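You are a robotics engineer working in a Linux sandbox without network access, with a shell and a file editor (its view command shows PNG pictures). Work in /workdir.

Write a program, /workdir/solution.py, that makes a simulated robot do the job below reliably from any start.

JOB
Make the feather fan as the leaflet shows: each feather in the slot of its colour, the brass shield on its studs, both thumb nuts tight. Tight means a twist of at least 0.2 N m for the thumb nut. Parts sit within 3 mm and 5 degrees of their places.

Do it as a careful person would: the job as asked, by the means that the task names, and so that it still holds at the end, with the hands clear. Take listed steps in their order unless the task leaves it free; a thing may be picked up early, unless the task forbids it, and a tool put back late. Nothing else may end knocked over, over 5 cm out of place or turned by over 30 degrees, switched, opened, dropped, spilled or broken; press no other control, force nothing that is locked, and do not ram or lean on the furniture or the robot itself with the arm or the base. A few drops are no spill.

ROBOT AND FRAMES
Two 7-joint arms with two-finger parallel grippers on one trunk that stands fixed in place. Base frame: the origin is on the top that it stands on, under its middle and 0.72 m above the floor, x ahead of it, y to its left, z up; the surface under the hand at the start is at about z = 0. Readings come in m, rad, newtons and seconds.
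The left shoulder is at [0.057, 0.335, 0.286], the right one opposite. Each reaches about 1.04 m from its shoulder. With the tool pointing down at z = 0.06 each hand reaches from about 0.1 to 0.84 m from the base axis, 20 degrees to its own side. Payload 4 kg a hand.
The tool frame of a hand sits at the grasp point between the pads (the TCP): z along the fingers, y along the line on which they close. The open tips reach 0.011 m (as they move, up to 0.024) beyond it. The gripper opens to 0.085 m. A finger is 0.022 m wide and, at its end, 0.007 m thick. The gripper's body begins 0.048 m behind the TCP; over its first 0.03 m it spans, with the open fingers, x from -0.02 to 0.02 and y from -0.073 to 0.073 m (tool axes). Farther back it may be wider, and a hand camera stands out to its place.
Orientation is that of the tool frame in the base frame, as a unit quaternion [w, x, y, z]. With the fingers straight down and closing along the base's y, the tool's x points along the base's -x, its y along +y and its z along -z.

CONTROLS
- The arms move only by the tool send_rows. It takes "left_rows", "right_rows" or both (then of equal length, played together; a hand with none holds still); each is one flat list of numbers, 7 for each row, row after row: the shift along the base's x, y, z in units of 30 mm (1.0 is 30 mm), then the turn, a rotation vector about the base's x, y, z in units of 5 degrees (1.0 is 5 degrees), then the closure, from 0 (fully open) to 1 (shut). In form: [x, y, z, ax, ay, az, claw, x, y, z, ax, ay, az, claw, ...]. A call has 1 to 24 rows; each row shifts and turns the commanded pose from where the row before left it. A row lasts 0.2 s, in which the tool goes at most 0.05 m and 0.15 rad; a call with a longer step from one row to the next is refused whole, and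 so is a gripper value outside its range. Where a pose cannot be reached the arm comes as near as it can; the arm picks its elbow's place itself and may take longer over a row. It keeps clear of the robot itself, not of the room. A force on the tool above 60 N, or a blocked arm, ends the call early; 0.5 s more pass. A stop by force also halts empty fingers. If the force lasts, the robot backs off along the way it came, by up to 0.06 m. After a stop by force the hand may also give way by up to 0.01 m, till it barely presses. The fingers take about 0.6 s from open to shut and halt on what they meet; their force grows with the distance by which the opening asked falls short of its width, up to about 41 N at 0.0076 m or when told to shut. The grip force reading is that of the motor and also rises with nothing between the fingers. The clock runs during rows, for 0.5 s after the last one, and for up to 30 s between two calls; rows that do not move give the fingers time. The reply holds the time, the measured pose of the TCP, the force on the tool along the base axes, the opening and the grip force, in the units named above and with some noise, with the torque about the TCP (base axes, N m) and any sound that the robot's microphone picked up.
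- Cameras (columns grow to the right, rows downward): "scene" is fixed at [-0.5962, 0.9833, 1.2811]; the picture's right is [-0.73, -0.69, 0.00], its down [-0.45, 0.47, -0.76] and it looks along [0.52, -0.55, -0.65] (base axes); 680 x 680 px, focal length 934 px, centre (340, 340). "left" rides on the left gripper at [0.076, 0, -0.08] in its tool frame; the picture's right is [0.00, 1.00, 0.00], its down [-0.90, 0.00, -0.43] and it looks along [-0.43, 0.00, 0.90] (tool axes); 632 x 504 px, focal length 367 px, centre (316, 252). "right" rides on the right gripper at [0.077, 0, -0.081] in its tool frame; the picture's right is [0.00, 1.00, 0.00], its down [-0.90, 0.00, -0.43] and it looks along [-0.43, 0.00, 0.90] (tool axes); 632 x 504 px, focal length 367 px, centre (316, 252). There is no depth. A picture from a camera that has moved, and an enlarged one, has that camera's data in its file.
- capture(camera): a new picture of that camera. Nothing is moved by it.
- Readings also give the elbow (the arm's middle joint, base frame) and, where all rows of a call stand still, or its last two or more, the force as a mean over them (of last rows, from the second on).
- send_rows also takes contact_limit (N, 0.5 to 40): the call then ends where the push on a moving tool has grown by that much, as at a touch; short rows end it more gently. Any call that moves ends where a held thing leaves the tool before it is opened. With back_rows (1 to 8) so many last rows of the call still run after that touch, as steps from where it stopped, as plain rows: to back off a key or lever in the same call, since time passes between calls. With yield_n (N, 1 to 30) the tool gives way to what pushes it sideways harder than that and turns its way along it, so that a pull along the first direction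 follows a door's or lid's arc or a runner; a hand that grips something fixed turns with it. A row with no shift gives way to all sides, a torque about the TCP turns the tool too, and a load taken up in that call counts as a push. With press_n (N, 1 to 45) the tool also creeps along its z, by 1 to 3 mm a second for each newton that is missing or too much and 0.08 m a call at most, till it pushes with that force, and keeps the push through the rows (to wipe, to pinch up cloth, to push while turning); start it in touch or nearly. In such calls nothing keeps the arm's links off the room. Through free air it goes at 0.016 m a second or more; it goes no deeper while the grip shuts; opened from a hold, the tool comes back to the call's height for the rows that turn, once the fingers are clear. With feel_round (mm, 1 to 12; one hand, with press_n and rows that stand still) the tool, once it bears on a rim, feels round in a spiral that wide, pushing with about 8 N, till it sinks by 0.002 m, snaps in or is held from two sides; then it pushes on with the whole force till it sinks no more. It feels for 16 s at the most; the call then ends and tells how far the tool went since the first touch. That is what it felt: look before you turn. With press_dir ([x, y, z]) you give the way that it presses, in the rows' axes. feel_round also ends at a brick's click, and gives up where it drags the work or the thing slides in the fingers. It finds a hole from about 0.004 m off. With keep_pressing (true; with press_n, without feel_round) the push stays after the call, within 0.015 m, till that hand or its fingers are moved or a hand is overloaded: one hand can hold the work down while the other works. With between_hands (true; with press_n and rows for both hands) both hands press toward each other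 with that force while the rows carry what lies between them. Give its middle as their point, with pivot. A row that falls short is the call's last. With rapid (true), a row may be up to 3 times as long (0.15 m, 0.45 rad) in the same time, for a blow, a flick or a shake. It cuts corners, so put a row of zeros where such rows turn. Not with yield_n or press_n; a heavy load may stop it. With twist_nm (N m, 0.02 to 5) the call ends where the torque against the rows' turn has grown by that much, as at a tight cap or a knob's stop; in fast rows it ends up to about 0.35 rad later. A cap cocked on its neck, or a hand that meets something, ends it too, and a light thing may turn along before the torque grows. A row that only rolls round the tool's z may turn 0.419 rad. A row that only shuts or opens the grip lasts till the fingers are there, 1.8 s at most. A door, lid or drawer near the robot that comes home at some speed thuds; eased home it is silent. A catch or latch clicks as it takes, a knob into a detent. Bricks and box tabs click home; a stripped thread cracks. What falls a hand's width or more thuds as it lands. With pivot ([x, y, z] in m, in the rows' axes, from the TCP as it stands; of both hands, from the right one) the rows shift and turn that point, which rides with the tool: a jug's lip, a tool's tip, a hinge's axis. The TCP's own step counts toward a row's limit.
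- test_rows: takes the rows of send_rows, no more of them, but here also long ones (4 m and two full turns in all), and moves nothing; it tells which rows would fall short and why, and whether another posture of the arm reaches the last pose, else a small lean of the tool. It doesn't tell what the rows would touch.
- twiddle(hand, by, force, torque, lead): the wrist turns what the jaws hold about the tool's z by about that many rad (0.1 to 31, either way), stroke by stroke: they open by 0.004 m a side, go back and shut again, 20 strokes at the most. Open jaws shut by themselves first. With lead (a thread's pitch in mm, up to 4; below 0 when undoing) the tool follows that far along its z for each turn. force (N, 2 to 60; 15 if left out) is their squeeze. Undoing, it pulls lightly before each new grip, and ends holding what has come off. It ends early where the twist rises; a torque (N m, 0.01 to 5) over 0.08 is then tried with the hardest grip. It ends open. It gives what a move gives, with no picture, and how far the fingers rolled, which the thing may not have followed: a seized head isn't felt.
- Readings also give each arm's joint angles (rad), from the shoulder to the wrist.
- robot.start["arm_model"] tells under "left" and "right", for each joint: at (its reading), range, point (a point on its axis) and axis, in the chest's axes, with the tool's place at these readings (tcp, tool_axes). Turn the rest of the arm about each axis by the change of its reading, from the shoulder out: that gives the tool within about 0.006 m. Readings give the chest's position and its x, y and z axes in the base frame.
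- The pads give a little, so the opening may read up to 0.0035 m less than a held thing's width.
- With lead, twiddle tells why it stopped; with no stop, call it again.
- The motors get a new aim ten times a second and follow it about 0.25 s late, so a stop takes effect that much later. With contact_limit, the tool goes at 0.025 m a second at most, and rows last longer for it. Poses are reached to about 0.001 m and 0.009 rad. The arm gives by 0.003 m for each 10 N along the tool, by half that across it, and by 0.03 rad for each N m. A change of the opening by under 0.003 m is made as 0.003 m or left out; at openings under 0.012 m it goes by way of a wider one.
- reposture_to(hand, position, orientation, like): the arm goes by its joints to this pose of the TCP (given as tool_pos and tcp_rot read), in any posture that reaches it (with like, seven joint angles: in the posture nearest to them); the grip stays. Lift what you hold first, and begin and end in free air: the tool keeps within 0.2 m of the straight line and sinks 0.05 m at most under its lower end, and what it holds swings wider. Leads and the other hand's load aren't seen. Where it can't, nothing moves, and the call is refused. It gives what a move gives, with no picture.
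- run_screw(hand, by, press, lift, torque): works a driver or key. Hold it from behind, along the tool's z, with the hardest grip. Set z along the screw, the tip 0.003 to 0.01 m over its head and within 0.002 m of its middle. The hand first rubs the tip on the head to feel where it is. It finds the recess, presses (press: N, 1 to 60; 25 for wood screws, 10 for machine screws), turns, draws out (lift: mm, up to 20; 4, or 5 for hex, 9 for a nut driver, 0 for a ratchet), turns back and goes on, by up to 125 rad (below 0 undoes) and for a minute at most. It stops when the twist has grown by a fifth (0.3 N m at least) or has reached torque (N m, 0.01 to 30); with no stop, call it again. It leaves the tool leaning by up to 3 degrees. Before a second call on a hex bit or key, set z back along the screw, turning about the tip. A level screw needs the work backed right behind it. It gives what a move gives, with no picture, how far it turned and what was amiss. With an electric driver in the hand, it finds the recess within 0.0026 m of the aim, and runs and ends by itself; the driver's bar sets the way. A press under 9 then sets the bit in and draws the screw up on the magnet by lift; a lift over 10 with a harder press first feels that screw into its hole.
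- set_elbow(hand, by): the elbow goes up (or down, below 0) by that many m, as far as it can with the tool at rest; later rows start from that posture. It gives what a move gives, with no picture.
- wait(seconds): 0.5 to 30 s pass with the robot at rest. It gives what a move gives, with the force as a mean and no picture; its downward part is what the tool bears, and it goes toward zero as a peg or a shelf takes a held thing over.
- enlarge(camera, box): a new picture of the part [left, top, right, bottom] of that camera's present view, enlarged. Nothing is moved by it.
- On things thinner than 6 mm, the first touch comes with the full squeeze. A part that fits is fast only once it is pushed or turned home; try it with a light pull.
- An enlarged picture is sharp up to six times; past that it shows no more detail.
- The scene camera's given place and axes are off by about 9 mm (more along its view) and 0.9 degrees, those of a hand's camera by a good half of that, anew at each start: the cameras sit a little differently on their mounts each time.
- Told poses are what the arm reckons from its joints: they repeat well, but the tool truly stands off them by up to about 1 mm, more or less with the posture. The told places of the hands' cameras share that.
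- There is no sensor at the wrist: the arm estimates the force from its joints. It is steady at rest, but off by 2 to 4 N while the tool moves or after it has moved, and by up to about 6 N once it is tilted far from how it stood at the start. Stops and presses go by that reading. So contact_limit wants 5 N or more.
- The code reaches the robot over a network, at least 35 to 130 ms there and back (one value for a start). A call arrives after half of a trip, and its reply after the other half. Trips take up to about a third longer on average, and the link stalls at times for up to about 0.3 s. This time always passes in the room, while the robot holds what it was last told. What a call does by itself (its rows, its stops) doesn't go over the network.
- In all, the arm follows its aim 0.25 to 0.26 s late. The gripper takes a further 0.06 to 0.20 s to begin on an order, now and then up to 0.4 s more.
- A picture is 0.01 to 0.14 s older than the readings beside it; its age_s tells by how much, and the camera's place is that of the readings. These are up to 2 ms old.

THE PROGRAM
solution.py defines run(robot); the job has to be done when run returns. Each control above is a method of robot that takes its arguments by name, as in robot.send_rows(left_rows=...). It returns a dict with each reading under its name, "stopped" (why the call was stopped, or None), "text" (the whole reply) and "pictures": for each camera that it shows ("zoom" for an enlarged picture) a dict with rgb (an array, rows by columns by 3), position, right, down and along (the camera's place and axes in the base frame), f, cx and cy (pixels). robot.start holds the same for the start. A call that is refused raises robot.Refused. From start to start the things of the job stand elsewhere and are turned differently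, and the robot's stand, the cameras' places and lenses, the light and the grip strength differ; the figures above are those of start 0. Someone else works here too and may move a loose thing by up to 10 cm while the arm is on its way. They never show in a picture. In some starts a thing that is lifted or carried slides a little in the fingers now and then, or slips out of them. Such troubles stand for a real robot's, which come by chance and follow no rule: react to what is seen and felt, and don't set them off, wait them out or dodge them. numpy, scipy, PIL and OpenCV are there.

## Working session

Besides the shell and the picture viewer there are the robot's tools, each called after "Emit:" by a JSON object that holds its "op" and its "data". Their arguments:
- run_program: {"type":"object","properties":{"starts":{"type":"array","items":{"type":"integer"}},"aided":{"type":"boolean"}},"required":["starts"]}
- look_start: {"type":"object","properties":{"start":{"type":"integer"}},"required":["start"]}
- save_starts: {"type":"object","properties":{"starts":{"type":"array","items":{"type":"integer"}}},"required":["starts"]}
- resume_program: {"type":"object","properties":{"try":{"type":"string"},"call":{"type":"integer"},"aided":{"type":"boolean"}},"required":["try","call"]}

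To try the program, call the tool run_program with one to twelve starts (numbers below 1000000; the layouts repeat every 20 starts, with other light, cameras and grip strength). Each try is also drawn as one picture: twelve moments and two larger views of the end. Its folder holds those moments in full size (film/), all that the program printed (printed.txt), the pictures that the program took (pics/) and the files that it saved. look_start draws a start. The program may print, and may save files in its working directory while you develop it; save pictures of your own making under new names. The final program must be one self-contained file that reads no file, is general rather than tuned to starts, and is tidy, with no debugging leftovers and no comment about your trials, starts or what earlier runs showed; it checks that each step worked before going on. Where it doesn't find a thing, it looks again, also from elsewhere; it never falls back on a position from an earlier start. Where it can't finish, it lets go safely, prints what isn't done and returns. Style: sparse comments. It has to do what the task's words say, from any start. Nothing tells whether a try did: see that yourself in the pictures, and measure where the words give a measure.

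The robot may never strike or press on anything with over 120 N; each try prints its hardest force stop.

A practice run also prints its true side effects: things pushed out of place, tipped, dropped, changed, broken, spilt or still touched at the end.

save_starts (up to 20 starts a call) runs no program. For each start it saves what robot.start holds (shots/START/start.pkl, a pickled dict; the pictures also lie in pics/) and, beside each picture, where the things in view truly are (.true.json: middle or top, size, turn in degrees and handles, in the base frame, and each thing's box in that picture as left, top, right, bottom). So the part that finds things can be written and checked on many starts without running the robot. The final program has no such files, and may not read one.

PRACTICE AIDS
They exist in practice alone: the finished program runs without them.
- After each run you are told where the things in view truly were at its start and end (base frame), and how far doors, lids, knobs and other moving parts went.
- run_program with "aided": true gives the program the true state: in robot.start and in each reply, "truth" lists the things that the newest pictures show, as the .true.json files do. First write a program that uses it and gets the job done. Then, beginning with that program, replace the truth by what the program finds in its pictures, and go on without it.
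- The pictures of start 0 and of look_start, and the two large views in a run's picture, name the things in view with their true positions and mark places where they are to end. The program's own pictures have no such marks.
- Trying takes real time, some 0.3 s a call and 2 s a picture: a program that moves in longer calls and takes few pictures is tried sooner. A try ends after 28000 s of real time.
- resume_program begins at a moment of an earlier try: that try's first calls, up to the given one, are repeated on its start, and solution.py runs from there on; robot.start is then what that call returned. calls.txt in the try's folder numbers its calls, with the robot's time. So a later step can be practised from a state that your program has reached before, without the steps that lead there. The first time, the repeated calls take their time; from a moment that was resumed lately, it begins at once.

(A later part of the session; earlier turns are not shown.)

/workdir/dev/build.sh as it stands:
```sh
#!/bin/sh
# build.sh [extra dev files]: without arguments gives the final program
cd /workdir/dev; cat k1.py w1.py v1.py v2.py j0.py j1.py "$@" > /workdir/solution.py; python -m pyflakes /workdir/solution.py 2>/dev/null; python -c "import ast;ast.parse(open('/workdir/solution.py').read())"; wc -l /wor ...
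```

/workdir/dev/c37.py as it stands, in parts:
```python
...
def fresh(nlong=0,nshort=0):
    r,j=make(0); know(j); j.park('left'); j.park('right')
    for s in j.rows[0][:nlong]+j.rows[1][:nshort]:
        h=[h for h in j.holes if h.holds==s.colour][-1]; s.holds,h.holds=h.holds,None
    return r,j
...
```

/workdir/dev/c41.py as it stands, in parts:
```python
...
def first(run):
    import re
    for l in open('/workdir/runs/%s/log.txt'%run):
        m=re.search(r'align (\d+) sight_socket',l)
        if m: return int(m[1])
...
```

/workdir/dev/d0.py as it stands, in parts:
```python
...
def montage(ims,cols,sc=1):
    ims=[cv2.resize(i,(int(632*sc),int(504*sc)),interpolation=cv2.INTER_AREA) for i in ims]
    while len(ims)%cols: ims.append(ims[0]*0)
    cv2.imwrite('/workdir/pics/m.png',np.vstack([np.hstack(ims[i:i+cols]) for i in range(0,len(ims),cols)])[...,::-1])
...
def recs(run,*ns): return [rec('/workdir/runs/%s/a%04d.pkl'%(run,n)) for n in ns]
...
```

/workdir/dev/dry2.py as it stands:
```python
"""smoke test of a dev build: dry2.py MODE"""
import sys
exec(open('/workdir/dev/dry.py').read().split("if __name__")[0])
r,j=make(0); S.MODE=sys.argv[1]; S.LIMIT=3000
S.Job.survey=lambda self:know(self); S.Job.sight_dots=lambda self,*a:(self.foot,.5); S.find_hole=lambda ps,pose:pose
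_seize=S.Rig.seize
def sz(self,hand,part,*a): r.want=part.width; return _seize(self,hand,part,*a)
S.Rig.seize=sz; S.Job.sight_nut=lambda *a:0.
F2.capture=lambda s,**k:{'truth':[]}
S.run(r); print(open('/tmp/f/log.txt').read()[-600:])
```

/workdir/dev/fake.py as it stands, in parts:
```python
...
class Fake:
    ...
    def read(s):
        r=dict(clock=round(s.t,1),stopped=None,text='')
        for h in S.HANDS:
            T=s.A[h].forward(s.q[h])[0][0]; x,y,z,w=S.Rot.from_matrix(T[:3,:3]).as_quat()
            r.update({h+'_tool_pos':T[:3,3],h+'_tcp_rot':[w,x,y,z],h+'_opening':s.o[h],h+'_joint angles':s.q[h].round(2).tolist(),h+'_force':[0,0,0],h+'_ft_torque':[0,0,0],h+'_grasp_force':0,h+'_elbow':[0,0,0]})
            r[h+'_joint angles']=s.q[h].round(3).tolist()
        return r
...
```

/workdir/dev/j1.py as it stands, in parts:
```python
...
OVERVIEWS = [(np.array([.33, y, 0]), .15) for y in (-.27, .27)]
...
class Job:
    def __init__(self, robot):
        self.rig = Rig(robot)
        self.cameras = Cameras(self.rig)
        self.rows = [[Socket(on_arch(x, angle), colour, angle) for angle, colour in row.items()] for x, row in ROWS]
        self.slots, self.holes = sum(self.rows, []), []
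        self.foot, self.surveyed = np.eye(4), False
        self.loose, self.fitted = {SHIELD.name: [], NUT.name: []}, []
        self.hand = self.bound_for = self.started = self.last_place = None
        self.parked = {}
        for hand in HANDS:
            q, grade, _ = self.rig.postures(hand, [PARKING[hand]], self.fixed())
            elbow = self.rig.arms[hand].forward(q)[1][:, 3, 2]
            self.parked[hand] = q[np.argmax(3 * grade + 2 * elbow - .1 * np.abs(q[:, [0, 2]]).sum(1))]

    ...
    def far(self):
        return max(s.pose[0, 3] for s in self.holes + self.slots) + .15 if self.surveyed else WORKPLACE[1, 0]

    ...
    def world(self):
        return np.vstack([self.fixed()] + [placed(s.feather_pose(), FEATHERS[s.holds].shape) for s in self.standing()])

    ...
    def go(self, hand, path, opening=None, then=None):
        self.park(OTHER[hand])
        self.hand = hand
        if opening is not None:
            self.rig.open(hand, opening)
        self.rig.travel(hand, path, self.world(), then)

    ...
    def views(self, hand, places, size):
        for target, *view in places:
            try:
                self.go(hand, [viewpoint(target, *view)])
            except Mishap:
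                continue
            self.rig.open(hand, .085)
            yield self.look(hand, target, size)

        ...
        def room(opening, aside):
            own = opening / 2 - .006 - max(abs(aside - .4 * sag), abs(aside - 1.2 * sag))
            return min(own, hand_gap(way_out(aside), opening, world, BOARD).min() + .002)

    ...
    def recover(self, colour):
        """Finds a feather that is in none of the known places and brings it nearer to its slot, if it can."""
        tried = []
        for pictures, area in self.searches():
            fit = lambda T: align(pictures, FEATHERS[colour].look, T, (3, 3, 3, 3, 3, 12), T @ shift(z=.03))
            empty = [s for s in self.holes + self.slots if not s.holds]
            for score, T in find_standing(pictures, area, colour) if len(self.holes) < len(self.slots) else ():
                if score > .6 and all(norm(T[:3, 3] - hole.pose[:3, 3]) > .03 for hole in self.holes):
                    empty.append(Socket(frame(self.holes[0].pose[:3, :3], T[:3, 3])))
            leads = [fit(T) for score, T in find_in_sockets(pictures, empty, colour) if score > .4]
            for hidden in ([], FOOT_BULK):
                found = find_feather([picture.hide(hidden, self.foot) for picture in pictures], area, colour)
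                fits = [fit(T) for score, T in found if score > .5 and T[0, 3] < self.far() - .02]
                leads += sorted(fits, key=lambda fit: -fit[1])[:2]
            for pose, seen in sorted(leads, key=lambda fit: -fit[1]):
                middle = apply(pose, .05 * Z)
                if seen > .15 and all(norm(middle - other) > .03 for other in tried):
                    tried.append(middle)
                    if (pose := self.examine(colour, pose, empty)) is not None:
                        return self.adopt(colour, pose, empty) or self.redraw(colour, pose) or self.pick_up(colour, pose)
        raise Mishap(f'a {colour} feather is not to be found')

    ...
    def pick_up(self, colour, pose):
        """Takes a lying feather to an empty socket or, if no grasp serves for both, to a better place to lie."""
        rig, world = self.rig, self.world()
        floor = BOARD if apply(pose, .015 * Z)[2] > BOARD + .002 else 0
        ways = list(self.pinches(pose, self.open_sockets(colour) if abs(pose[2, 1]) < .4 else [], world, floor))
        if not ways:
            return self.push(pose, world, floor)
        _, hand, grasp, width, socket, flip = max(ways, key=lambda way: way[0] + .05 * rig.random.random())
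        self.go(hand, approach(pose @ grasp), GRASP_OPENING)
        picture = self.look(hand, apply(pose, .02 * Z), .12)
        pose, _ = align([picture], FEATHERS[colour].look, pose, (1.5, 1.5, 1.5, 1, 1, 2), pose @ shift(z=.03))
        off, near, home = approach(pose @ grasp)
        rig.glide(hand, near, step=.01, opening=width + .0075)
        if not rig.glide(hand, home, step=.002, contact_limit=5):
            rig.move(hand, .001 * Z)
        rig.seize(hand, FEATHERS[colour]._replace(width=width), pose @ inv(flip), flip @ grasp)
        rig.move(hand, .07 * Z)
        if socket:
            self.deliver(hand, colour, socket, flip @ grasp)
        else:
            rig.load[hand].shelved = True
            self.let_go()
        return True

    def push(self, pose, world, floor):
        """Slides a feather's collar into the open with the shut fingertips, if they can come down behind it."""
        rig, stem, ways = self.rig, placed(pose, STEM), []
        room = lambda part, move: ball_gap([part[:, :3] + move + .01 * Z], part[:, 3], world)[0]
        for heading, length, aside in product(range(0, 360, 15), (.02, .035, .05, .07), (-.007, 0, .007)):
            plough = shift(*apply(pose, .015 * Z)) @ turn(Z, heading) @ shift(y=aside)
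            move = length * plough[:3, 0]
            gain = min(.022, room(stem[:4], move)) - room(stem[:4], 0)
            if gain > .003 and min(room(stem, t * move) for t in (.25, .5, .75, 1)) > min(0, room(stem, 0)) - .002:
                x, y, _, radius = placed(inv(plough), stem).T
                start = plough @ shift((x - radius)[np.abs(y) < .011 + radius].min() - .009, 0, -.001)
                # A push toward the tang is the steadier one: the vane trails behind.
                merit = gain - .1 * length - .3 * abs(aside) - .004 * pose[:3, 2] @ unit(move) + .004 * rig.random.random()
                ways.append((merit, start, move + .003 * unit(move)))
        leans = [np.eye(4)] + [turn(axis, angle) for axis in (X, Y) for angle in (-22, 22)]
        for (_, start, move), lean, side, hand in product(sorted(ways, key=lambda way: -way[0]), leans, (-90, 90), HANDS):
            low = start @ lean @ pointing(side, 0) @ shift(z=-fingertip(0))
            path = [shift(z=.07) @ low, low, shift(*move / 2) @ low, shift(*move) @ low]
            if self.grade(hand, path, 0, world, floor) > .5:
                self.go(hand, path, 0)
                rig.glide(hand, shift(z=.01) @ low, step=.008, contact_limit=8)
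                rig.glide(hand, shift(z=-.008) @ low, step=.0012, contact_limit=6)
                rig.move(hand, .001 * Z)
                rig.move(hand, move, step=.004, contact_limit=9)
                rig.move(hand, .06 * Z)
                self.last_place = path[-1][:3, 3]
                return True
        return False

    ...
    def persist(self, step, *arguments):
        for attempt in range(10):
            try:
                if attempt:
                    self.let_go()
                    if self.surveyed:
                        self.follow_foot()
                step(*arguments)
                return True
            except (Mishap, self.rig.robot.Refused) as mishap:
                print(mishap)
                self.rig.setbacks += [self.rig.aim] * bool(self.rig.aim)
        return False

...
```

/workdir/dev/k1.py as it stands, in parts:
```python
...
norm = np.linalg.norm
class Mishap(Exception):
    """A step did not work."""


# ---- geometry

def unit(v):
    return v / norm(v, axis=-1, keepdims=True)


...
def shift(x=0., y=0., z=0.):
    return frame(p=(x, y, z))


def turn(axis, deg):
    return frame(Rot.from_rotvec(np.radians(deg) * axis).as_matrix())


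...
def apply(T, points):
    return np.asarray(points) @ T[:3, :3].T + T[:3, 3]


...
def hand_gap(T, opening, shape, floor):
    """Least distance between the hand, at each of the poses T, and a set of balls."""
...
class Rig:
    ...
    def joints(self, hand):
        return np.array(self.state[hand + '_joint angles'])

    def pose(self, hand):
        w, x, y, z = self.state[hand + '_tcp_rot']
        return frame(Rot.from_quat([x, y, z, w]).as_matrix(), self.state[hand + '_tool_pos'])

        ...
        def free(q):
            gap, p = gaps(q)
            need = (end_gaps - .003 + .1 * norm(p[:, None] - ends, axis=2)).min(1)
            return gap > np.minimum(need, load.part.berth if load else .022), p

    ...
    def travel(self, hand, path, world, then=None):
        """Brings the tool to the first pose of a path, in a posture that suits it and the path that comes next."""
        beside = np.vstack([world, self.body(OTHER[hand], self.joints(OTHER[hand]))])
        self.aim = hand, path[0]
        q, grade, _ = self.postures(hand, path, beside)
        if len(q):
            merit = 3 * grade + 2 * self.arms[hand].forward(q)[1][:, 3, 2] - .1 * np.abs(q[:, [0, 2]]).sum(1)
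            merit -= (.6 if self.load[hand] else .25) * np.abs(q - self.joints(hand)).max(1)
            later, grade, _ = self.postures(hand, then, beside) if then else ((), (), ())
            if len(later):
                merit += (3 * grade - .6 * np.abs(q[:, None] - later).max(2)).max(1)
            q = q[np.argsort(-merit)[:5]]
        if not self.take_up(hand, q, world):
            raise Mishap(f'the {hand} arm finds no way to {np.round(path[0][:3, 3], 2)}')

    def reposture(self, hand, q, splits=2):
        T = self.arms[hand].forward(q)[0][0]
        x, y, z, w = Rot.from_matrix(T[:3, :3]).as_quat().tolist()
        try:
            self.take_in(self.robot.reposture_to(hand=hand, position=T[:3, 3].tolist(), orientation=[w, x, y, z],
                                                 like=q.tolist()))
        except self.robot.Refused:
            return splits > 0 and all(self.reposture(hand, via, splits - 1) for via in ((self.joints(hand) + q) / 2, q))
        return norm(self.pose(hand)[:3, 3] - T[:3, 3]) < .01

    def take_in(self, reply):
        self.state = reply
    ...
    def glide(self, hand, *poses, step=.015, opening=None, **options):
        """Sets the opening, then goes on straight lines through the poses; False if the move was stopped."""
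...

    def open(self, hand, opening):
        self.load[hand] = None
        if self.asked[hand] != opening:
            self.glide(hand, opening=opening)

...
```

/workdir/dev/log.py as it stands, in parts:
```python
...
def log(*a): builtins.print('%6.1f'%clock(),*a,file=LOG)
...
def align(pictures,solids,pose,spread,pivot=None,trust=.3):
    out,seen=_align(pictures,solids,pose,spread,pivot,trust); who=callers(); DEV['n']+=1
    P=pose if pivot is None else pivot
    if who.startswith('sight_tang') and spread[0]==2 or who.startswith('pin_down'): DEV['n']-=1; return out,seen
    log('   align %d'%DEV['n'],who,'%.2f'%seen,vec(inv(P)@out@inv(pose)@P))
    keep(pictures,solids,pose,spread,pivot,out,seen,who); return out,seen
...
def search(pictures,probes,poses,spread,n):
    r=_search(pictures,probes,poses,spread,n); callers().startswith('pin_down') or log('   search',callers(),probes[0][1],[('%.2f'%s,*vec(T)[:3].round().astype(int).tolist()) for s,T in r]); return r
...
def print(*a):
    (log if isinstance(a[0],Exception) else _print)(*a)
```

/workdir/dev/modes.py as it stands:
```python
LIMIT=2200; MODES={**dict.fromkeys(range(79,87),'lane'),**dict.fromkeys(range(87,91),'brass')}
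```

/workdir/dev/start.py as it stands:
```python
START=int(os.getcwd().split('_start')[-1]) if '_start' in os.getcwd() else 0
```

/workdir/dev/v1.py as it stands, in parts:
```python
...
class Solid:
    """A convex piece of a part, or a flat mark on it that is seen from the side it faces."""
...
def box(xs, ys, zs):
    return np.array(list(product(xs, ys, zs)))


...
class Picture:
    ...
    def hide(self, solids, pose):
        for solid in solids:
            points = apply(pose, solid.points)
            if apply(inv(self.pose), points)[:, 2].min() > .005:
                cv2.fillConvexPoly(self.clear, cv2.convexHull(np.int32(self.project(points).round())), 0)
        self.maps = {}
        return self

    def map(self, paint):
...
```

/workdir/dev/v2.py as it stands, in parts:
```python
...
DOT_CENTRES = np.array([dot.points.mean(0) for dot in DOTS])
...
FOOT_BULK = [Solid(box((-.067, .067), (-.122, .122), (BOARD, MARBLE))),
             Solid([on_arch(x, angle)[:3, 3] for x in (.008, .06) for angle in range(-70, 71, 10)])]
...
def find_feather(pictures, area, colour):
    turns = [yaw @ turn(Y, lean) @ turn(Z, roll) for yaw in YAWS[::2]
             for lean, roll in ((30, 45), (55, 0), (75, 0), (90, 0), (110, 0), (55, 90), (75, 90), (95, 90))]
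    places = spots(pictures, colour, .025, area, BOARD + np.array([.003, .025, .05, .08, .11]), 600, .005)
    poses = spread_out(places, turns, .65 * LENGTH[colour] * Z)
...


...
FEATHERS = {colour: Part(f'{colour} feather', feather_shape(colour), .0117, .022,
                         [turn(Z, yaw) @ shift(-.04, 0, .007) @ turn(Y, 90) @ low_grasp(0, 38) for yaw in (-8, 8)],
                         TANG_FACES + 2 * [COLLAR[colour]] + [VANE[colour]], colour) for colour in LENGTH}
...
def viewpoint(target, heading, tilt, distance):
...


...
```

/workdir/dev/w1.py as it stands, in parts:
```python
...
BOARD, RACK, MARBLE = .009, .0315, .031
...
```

```bash
cd /workdir/dev; cat > c57.py <<'E'
exec(open('d0.py').read())
import re
def sets():
    for run in '023_start47 023_start49 024_start60 025_start70 025_start77 025_start78 026_start80 026_start83'.split():
        white=False; last=None; odd=None
        for l in open('/workdir/runs/%s/log.txt'%run):
            m=re.search(r"ODD.*\('white feather', \[([^\]]*)\], ([-\d.]+), (\d+)",l)
            if m: odd=np.array([float(v) for v in m[1].split(',')]),m[2],m[3]
            if '<recover' in l and 'search' in l: white='recover white' in l
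            m=re.match(r' *([\d.]+) +align (\d+) recover',l)
            if m and white and m[1]!=last and odd:
                last=m[1]; yield run,float(m[1]),int(m[2]),odd
if __name__=='__main__':
  seen={}
  for run,t,n,odd in sets():
    key=(run,tuple(odd[0]))
    if key in seen: continue
    seen[key]=1
    r=recs(run,n)[0]; ps=r['ps']; c=odd[0]
    area=np.array([[max(.1,c[0]-.25),c[1]-.28],[.53,c[1]+.28]])
    out=[]
    BEYOND=[Solid(box((.48,.8),(-.7,.7),[0]).tolist()+box([.66,.8],(-.7,.7),[.28]).tolist())]
    for hidden in ([],FOOT_BULK,BEYOND):
        for p in ps: p.hide(hidden,shift(.31,.085) if hidden is FOOT_BULK else np.eye(4))
        found=find_feather(ps,area,'white')
        fits=[(s,*align(ps,FEATHERS['white'].look,T,(3,3,3,3,3,12),T@shift(z=.03))) for s,T in found if s>.5]
        out.append(' '.join('%s%.2f/%.2f'%('*' if norm(apply(T,.0445*Z)-c)<.015 else '',s,v) for s,T,v in sorted(fits,key=lambda f:-f[2])[:4]))
    print(run,t,n,odd,len(ps)); [print('     ',o) for o in out]
E
time python c57.py
```

```text
023_start47 1613.9 252 (array([ 0.365, -0.139,  0.014]), '-149.0', '93') 3
      *1.09/0.56 0.79/0.37 0.78/0.31 *0.81/0.23
      *1.09/0.56 *0.93/0.45 0.77/0.24 0.83/0.24
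      *1.09/0.56 *0.93/0.45 0.86/0.30 0.83/0.24
023_start47 1783.5 272 (array([0.227, 0.072, 0.031]), '-86.0', '110') 3
      *1.17/0.51 0.96/0.26 0.92/0.23 0.97/0.23
      *0.90/0.50 0.78/0.38 0.76/0.33 0.77/0.29
      *0.90/0.45 *0.80/0.29 0.79/0.28 *0.81/0.28
023_start47 1905.4 287 (array([0.472, 0.326, 0.013]), '103.0', '97') 3
      0.89/0.31 0.88/0.29 0.89/0.27 0.85/0.26
      0.75/0.31 0.76/0.26 0.76/0.23 0.75/0.23
      0.68/0.29 0.64/0.23 0.62/0.22 0.67/0.09
023_start49 872.3 133 (array([ 0.36 , -0.165,  0.023]), '-91.0', '80') 3
      *0.82/0.61 0.83/0.33 0.82/0.33 0.82/0.29
      *0.82/0.61 *0.89/0.45 0.87/0.36 0.80/0.29
      *0.83/0.61 *0.85/0.44 *0.85/0.44 0.83/0.36
023_start49 1699.4 228 (array([0.398, 0.385, 0.032]), '153.0', '106') 3
      *1.08/0.44 0.92/0.32 0.94/0.30 0.91/0.24
      *1.07/0.44 *0.95/0.36 0.94/0.31 1.02/0.30
      *1.08/0.44 1.02/0.28 0.96/0.21 0.94/0.21
024_start60 1084.7 164 (array([ 0.356, -0.048,  0.028]), '-22.0', '75') 3
      0.97/0.30 0.91/0.30 1.00/0.27 0.96/0.27
      0.90/0.32 0.93/0.28 0.93/0.24 0.93/0.20
      0.84/0.30 0.91/0.27 0.79/0.21 0.80/0.19
024_start60 1279.6 190 (array([ 0.347, -0.046,  0.029]), '-21.0', '74') 3
      *1.19/0.53 1.05/0.37 1.05/0.35 0.99/0.33
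      0.99/0.32 1.08/0.30 1.04/0.29 1.08/0.29
      *1.02/0.56 *0.92/0.45 0.93/0.35 0.83/0.34
025_start70 581.4 115 (array([ 0.47 , -0.255,  0.036]), '86.0', '67') 3
      *1.16/0.61 1.00/0.30 0.97/0.29 0.99/0.29
      *1.16/0.61 0.97/0.36 1.00/0.30 0.98/0.29
      0.85/0.47 0.86/0.40 0.83/0.38 0.77/0.33
025_start77 1187.2 198 (array([0.311, 0.135, 0.044]), '-24.0', '82') 3
      0.94/0.26 0.94/0.25 0.95/0.24 1.00/0.23
      0.99/0.26 1.07/0.21 1.01/0.21 1.07/0.18
      0.97/0.21 0.93/0.21 1.06/0.20 0.97/0.18
025_start78 691.2 135 (array([ 0.442, -0.222,  0.014]), '-1.0', '93') 3
      *1.19/0.54 1.04/0.23 1.03/0.22 1.04/0.22
      *1.19/0.54 1.04/0.23 1.03/0.22 1.04/0.22
      *1.19/0.54 *1.11/0.45 1.02/0.35 1.03/0.33
025_start78 921.6 173 (array([0.333, 0.369, 0.014]), '166.0', '93') 3
      *1.14/0.44 0.91/0.31 0.79/0.28 0.89/0.28
      *1.14/0.44 0.85/0.31 0.91/0.31 0.83/0.22
      *1.14/0.44 0.85/0.31 0.91/0.31 0.83/0.26
025_start78 1300.2 236 (array([0.334, 0.369, 0.014]), '165.0', '93') 3
      *1.14/0.45 *1.05/0.38 0.87/0.30 0.82/0.27
      *1.14/0.44 *1.05/0.38 0.91/0.34 0.83/0.24
      *1.14/0.44 *1.05/0.38 0.88/0.31 0.83/0.25
025_start78 1537.2 274 (array([0.335, 0.369, 0.014]), '163.0', '93') 3
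      *1.16/0.45 0.90/0.30 0.85/0.29 0.88/0.28
      *1.16/0.44 0.91/0.30 0.83/0.26 0.75/0.11
      *1.16/0.45 0.91/0.30 0.83/0.22 0.81/0.20
026_start80 1734.4 231 (array([ 0.368, -0.276,  0.036]), '-72.0', '93') 3
      *1.20/0.59 1.10/0.26 1.05/0.25 1.03/0.25
      *1.20/0.59 1.10/0.26 1.05/0.25 1.03/0.25
      *1.20/0.59 *1.13/0.39 0.90/0.23 0.84/0.22
026_start80 1986.3 263 (array([0.252, 0.377, 0.014]), '-171.0', '93') 3
      *1.18/0.55 0.87/0.27 0.87/0.27 0.84/0.27
      *1.18/0.55 0.96/0.37 0.86/0.21 0.80/0.15
      *1.18/0.55 0.96/0.37 0.86/0.26 0.84/0.17
026_start83 1481.3 234 (array([ 0.356, -0.164,  0.023]), '-81.0', '80') 3
      0.91/0.33 0.89/0.29 0.96/0.21 0.88/0.21
      1.01/0.29 0.88/0.25 0.90/0.24 1.00/0.22
      *0.72/0.33 0.72/0.31 0.77/0.20 0.73/0.12
real	1m34.476s
user	1m32.519s
sys	0m1.183s
```

```bash
cd /workdir/dev; cat > /tmp/a.py <<'E'
exec(open('/workdir/dev/d0.py').read())
ims=[]
for run,n in (('026_start83',234),('023_start47',287)):
  r=recs(run,n)[0]
  for p in r['ps'][:2]:
    ims.append(np.clip(p.rgb*255*1.1,0,255).astype(np.uint8)); ims.append(np.uint8(255*np.repeat(p.map('white')[...,None],3,2)))
montage(ims,4,.62)
E
python /tmp/a.py
```

```text
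(no output)
```

View /workdir/pics/m.png

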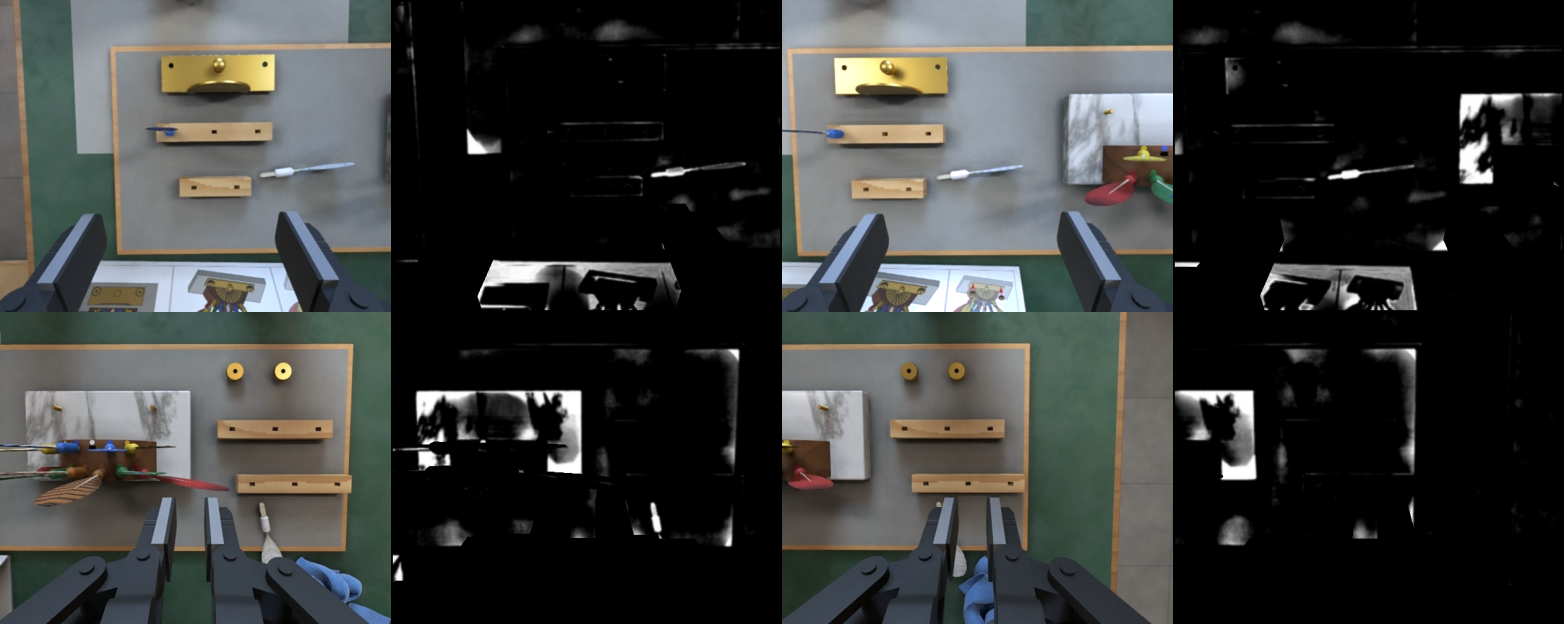

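```bash
cd /workdir/dev; python - <<'E'
s=open('c57.py').read()
s=s.replace("for hidden in ([],FOOT_BULK,BEYOND):","for hidden,lim in ((FOOT_BULK,.45),([],.43),([],.41)):").replace("found=find_feather(ps,area,'white')","found=find_feather(ps,np.minimum(area,(lim,9)),'white')").replace("    r=recs(run,n)[0]","    if n not in (287,133,164,190,198,234,135,272): continue\n    r=recs(run,n)[0]")
open('/tmp/b.py','w').write(s)
E
python /tmp/b.py
```

```text
023_start47 1783.5 272 (array([0.227, 0.072, 0.031]), '-86.0', '110') 3
      *0.90/0.45 0.81/0.30 0.78/0.28 *0.81/0.28
      *0.90/0.45 0.81/0.30 0.78/0.28 *0.81/0.28
      *0.90/0.45 *0.81/0.29 *0.81/0.28 0.79/0.23
023_start47 1905.4 287 (array([0.472, 0.326, 0.013]), '103.0', '97') 3
      0.66/0.23 0.70/0.13 0.67/0.11 0.68/0.09
      0.66/0.23 0.63/0.22 0.69/0.12 0.62/0.10
      0.66/0.25 0.68/0.24 0.60/0.11 0.60/0.09
023_start49 872.3 133 (array([ 0.36 , -0.165,  0.023]), '-91.0', '80') 3
      *0.90/0.45 *0.85/0.44 *0.85/0.42 0.84/0.40
      *0.82/0.61 *0.83/0.43 *0.85/0.43 0.88/0.41
      *0.89/0.45 *0.85/0.43 0.87/0.38 0.83/0.34
024_start60 1084.7 164 (array([ 0.356, -0.048,  0.028]), '-22.0', '75') 3
      0.89/0.30 0.91/0.27 0.80/0.22 0.82/0.19
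      0.84/0.30 0.80/0.29 0.91/0.27 0.80/0.20
      0.80/0.29 0.91/0.27 0.86/0.24 0.82/0.18
024_start60 1279.6 190 (array([ 0.347, -0.046,  0.029]), '-21.0', '74') 3
      *0.92/0.56 *0.92/0.45 0.91/0.37 0.83/0.34
      *0.92/0.56 *0.92/0.45 0.91/0.37 0.85/0.32
      *0.92/0.56 *0.92/0.45 0.91/0.37 0.85/0.32
025_start77 1187.2 198 (array([0.311, 0.135, 0.044]), '-24.0', '82') 3
      0.98/0.26 1.01/0.25 1.07/0.17 1.00/0.15
      1.00/0.17 1.05/0.17 1.07/0.17 0.98/0.14
      1.06/0.22 1.00/0.17 1.05/0.17 1.07/0.13
025_start78 691.2 135 (array([ 0.442, -0.222,  0.014]), '-1.0', '93') 3
      *1.19/0.54 0.99/0.38 0.89/0.34 0.84/0.27
      *1.13/0.49 0.85/0.33 0.91/0.31 0.73/0.26
      0.69/0.34 0.79/0.30 0.68/0.23 0.69/0.21
026_start83 1481.3 234 (array([ 0.356, -0.164,  0.023]), '-81.0', '80') 3
      0.94/0.27 0.76/0.25 0.88/0.25 0.86/0.23
      *0.70/0.36 *0.71/0.33 0.77/0.22 0.71/0.12
      *0.69/0.34 *0.72/0.33 0.72/0.31 0.70/0.18
```

```bash
cd /workdir/dev; python - <<'E'
s=open('j1.py').read()
def rep(a,b):
    global s
    assert s.count(a)==1,(s.count(a),a); s=s.replace(a,b)
rep('''        for target, *view in places:
            try:
                self.go(hand, [viewpoint(target, *view)])
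            except Mishap:
                continue
''','''        """Pictures from those of the places that can be reached, from farther off where feathers are in the way."""
        for target, heading, tilt, distance in places:
            poses = np.array([viewpoint(target, heading, tilt, distance + more) for more in np.arange(0, .15, .015)])
            clear = np.min([hand_gap(poses, opening, self.world(), BOARD) for opening in (0, .085)], 0) > .02
            try:
                self.go(hand, [poses[np.argmax(clear) if clear.any() else -1]])
            except Mishap:
                continue
''')
rep('''            for hidden in ([], FOOT_BULK):
                found = find_feather([picture.hide(hidden, self.foot) for picture in pictures], area, colour)
''','''            for hidden, within in (([], area), (FOOT_BULK, np.minimum(area, (self.far() - .1, np.inf)))):
                found = find_feather([picture.hide(hidden, self.foot) for picture in pictures], within, colour)
''')
rep('''        if not rig.glide(hand, home, step=.002, contact_limit=5):
            rig.move(hand, .001 * Z)
''','''        if not rig.reach_for(hand, home):
            rig.move(hand, .001 * Z)
''')
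rep('''                rig.glide(hand, shift(z=-.008) @ low, step=.0012, contact_limit=6)
''','''                rig.reach_for(hand, shift(z=-.008) @ low)
''')
rep('''        for heading, length, aside in product(range(0, 360, 15), (.02, .035, .05, .07), (-.007, 0, .007)):
            plough = shift(*apply(pose, .015 * Z)) @ turn(Z, heading) @ shift(y=aside)
            move = length * plough[:3, 0]
            gain = min(.022, room(stem[:4], move)) - room(stem[:4], 0)
''','''        futile = [way for place, way in self.pushes if norm(place - pose[:3, 3]) < .006]
        for heading, length, aside in product(range(0, 360, 15), (.02, .035, .05, .07), (-.007, 0, .007)):
            plough = shift(*apply(pose, .015 * Z)) @ turn(Z, heading) @ shift(y=aside)
            move = length * plough[:3, 0]
            gain = min(.022, room(stem[:4], move)) - room(stem[:4], 0)
''')
rep('''                merit = gain - .1 * length - .3 * abs(aside) - .004 * pose[:3, 2] @ unit(move) + .004 * rig.random.random()
''','''                merit = gain - .1 * length - .3 * abs(aside) - .004 * pose[:3, 2] @ unit(move) + .004 * rig.random.random()
                merit -= .03 * sum(way @ unit(move) > .7 for way in futile)
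''')
rep('''                self.go(hand, path, 0)
''','''                self.pushes.append((pose[:3, 3], unit(move)))
                self.go(hand, path, 0)
''')
rep("        self.parked = {}\n","        self.pushes, self.parked = [], {}\n")
rep("for attempt in range(10):","for attempt in range(14):")
open('j1.py','w').write(s)
s=open('k1.py').read()
rep('''            return splits > 0 and all(self.reposture(hand, via, splits - 1) for via in ((self.joints(hand) + q) / 2, q))
''','''            return splits > 0 and all(self.reposture(hand, via, splits - 1) for via in ((self.joints(hand) + q) / 2, q))
        if self.state['stopped']:
            raise Collision(f'the {hand} arm has met something')
''')
rep('''    """A step did not work."""
''','''    """A step did not work."""


class Collision(Mishap):
    """An arm was stopped where its way seemed free."""
''')
rep('''    def open(self, hand, opening):''','''    def reach_for(self, hand, goal):
        """Creeps toward the goal; False if it touches first. The force reading wavers, so a touch has to be felt twice."""
        return any(self.glide(hand, goal, step=.0015, contact_limit=limit) for limit in (6, 7))

    def open(self, hand, opening):''')
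open('k1.py','w').write(s)
E
grep -n "except Mishap" -B3 -A2 j1.py j0.py k1.py | grep -v "^--" | head -60
```

```text
j1.py-82-            clear = np.min([hand_gap(poses, opening, self.world(), BOARD) for opening in (0, .085)], 0) > .02
j1.py-83-            try:
j1.py-84-                self.go(hand, [poses[np.argmax(clear) if clear.any() else -1]])
j1.py:85:            except Mishap:
j1.py-86-                continue
j1.py-87-            self.rig.open(hand, .085)
j1.py-227-        rig.seize(hand, FEATHERS[colour], pose, grasp)
j1.py-228-        try:
j1.py-229-            rig.glide(hand, pose @ shift(z=.035) @ grasp, step=.008)
j1.py:230:        except Mishap:
j1.py-231-            rig.load[hand] = None
j1.py-232-            rig.glide(hand, home, step=.003, contact_limit=6)
j1.py-239-        for _ in range(3):
j1.py-240-            try:
j1.py-241-                seat = self.insert(hand, colour, socket)
j1.py:242:            except Mishap:
j1.py-243-                rig.move(hand, .05 * socket.pose[:3, 2])
j1.py-244-                raise
```

```bash
cd /workdir/dev; python - <<'E'
s=open('k1.py').read()
def rep(a,b):
    global s
    assert s.count(a)==1,(s.count(a),a); s=s.replace(a,b)
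rep('''class Collision(Mishap):
    """An arm was stopped where its way seemed free."""
''','''class NoWay(Mishap):
    """An arm cannot get to a pose."""
''')
rep("raise Collision(f'the {hand} arm has met something')","raise Mishap(f'the {hand} arm was stopped on its way')")
rep("raise Mishap(f'the {hand} arm finds no way","raise NoWay(f'the {hand} arm finds no way")
open('k1.py','w').write(s)
s=open('j1.py').read()
rep('''            except Mishap:
                continue
''','''            except NoWay:
                continue
''')
open('j1.py','w').write(s)
E
grep -h "stop {}" ../runs/02[3-6]*/log.txt | sed -E 's/^ *[0-9.]+ +//; s/F \[.*//; s/[0-9]+/N/g' | sort | uniq -c | sort -rn | head; cat > /tmp/c.py <<'E'
exec(open('/workdir/dev/c37.py').read().split("which=")[0])
r,j=fresh(0,0)
def t(j,name,places):
    print(name,[round(1000*min(hand_gap(viewpoint(*p),o,j.world(),BOARD)[0] for o in (0,.085))) for p in places])
for nl,ns,sv in ((0,0,False),(0,0,True),(6,5,True)):
    r,j=fresh(nl,ns); j.surveyed=sv
    top=apply(j.foot,DOT_CENTRES.mean(0)); c=j.foot[:3,3]
    t(j,'cal',[(top,*v,.27) for v in ((0,-22),(0,12),(-50,0),(50,0),(-90,0),(90,0))])
    t(j,'follow',[(c,*v,.36) for v in ((0,0),(0,-22),(-45,0),(45,0))])
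    for centre,reach in OVERVIEWS: t(j,'over',[(centre+side*reach*Y,0,-22,.36) for side in (-1,1)]+[(centre,h,0,.38) for h in (0,-60,60,-120,120)])
    t(j,'close',[(np.array([.35,.26,.014]),*v,.32) for v in ((0,-22),(-60,5),(60,5),(0,10),(-120,0),(120,0))])
E
./build.sh; python /tmp/c.py
```

```text
      3 stop {} stopped (left hand): the held thing left the tool; the commanded pose is now the measured  
      1 stop {} stopped in row N (right hand): the held thing left the tool; the commanded pose is now th 
      1 stop {} stopped (left hand): the force on the tool passed its limit at N N (the readings are fro 
1699 /workdir/solution.pyTraceback (most recent call last):
  File "/tmp/c.py", line 2, in <module>
    r,j=fresh(0,0)
        ~~~~~^^^^^
  File "<string>", line 5, in fresh
  File "<string>", line 19, in make
NameError: name 'Spy' is not defined
```

```bash
cd /workdir/dev; echo "LIMIT=2600; MODES={}" > modes.py; ./build.sh log.py start.py modes.py e24.py; python /tmp/c.py
```

```text
1863 /workdir/solution.py
cal [26, 14, 27, 28, 24, 25]
follow [30, 30, 30, 30]
over [30, 30, 30, 30, 30, 30, 30]
over [30, 30, 30, 30, 30, 30, 30]
close [16, 6, 4, -4, 9, 9]
cal [30, 30, 30, 30, 30, 30]
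follow [30, 30, 30, 30]
over [30, 30, 30, 30, 30, 30, 30]
over [30, 30, 30, 30, 30, 30, 30]
close [29, 9, 30, 30, 16, 30]
cal [3, 30, 4, 4, 6, 6]
follow [30, 28, 30, 30]
over [30, 30, 30, 30, 30, 30, 30]
over [8, 30, 30, 30, 30, 30, 29]
close [25, 30, 0, 30, 30, 8]
```

```bash
cd /workdir/dev
timeout 500 python dry2.py natural 2>&1 | tail -5; tail -3 /tmp/f/log.txt | cut -c1-200
```

```text
1063.8 END 16 blue unseen
1063.8 END 32 yellow unseen
1063.8 END []
1063.8 real 75

1063.8 END 32 yellow unseen
1063.8 END []
1063.8 real 75
```

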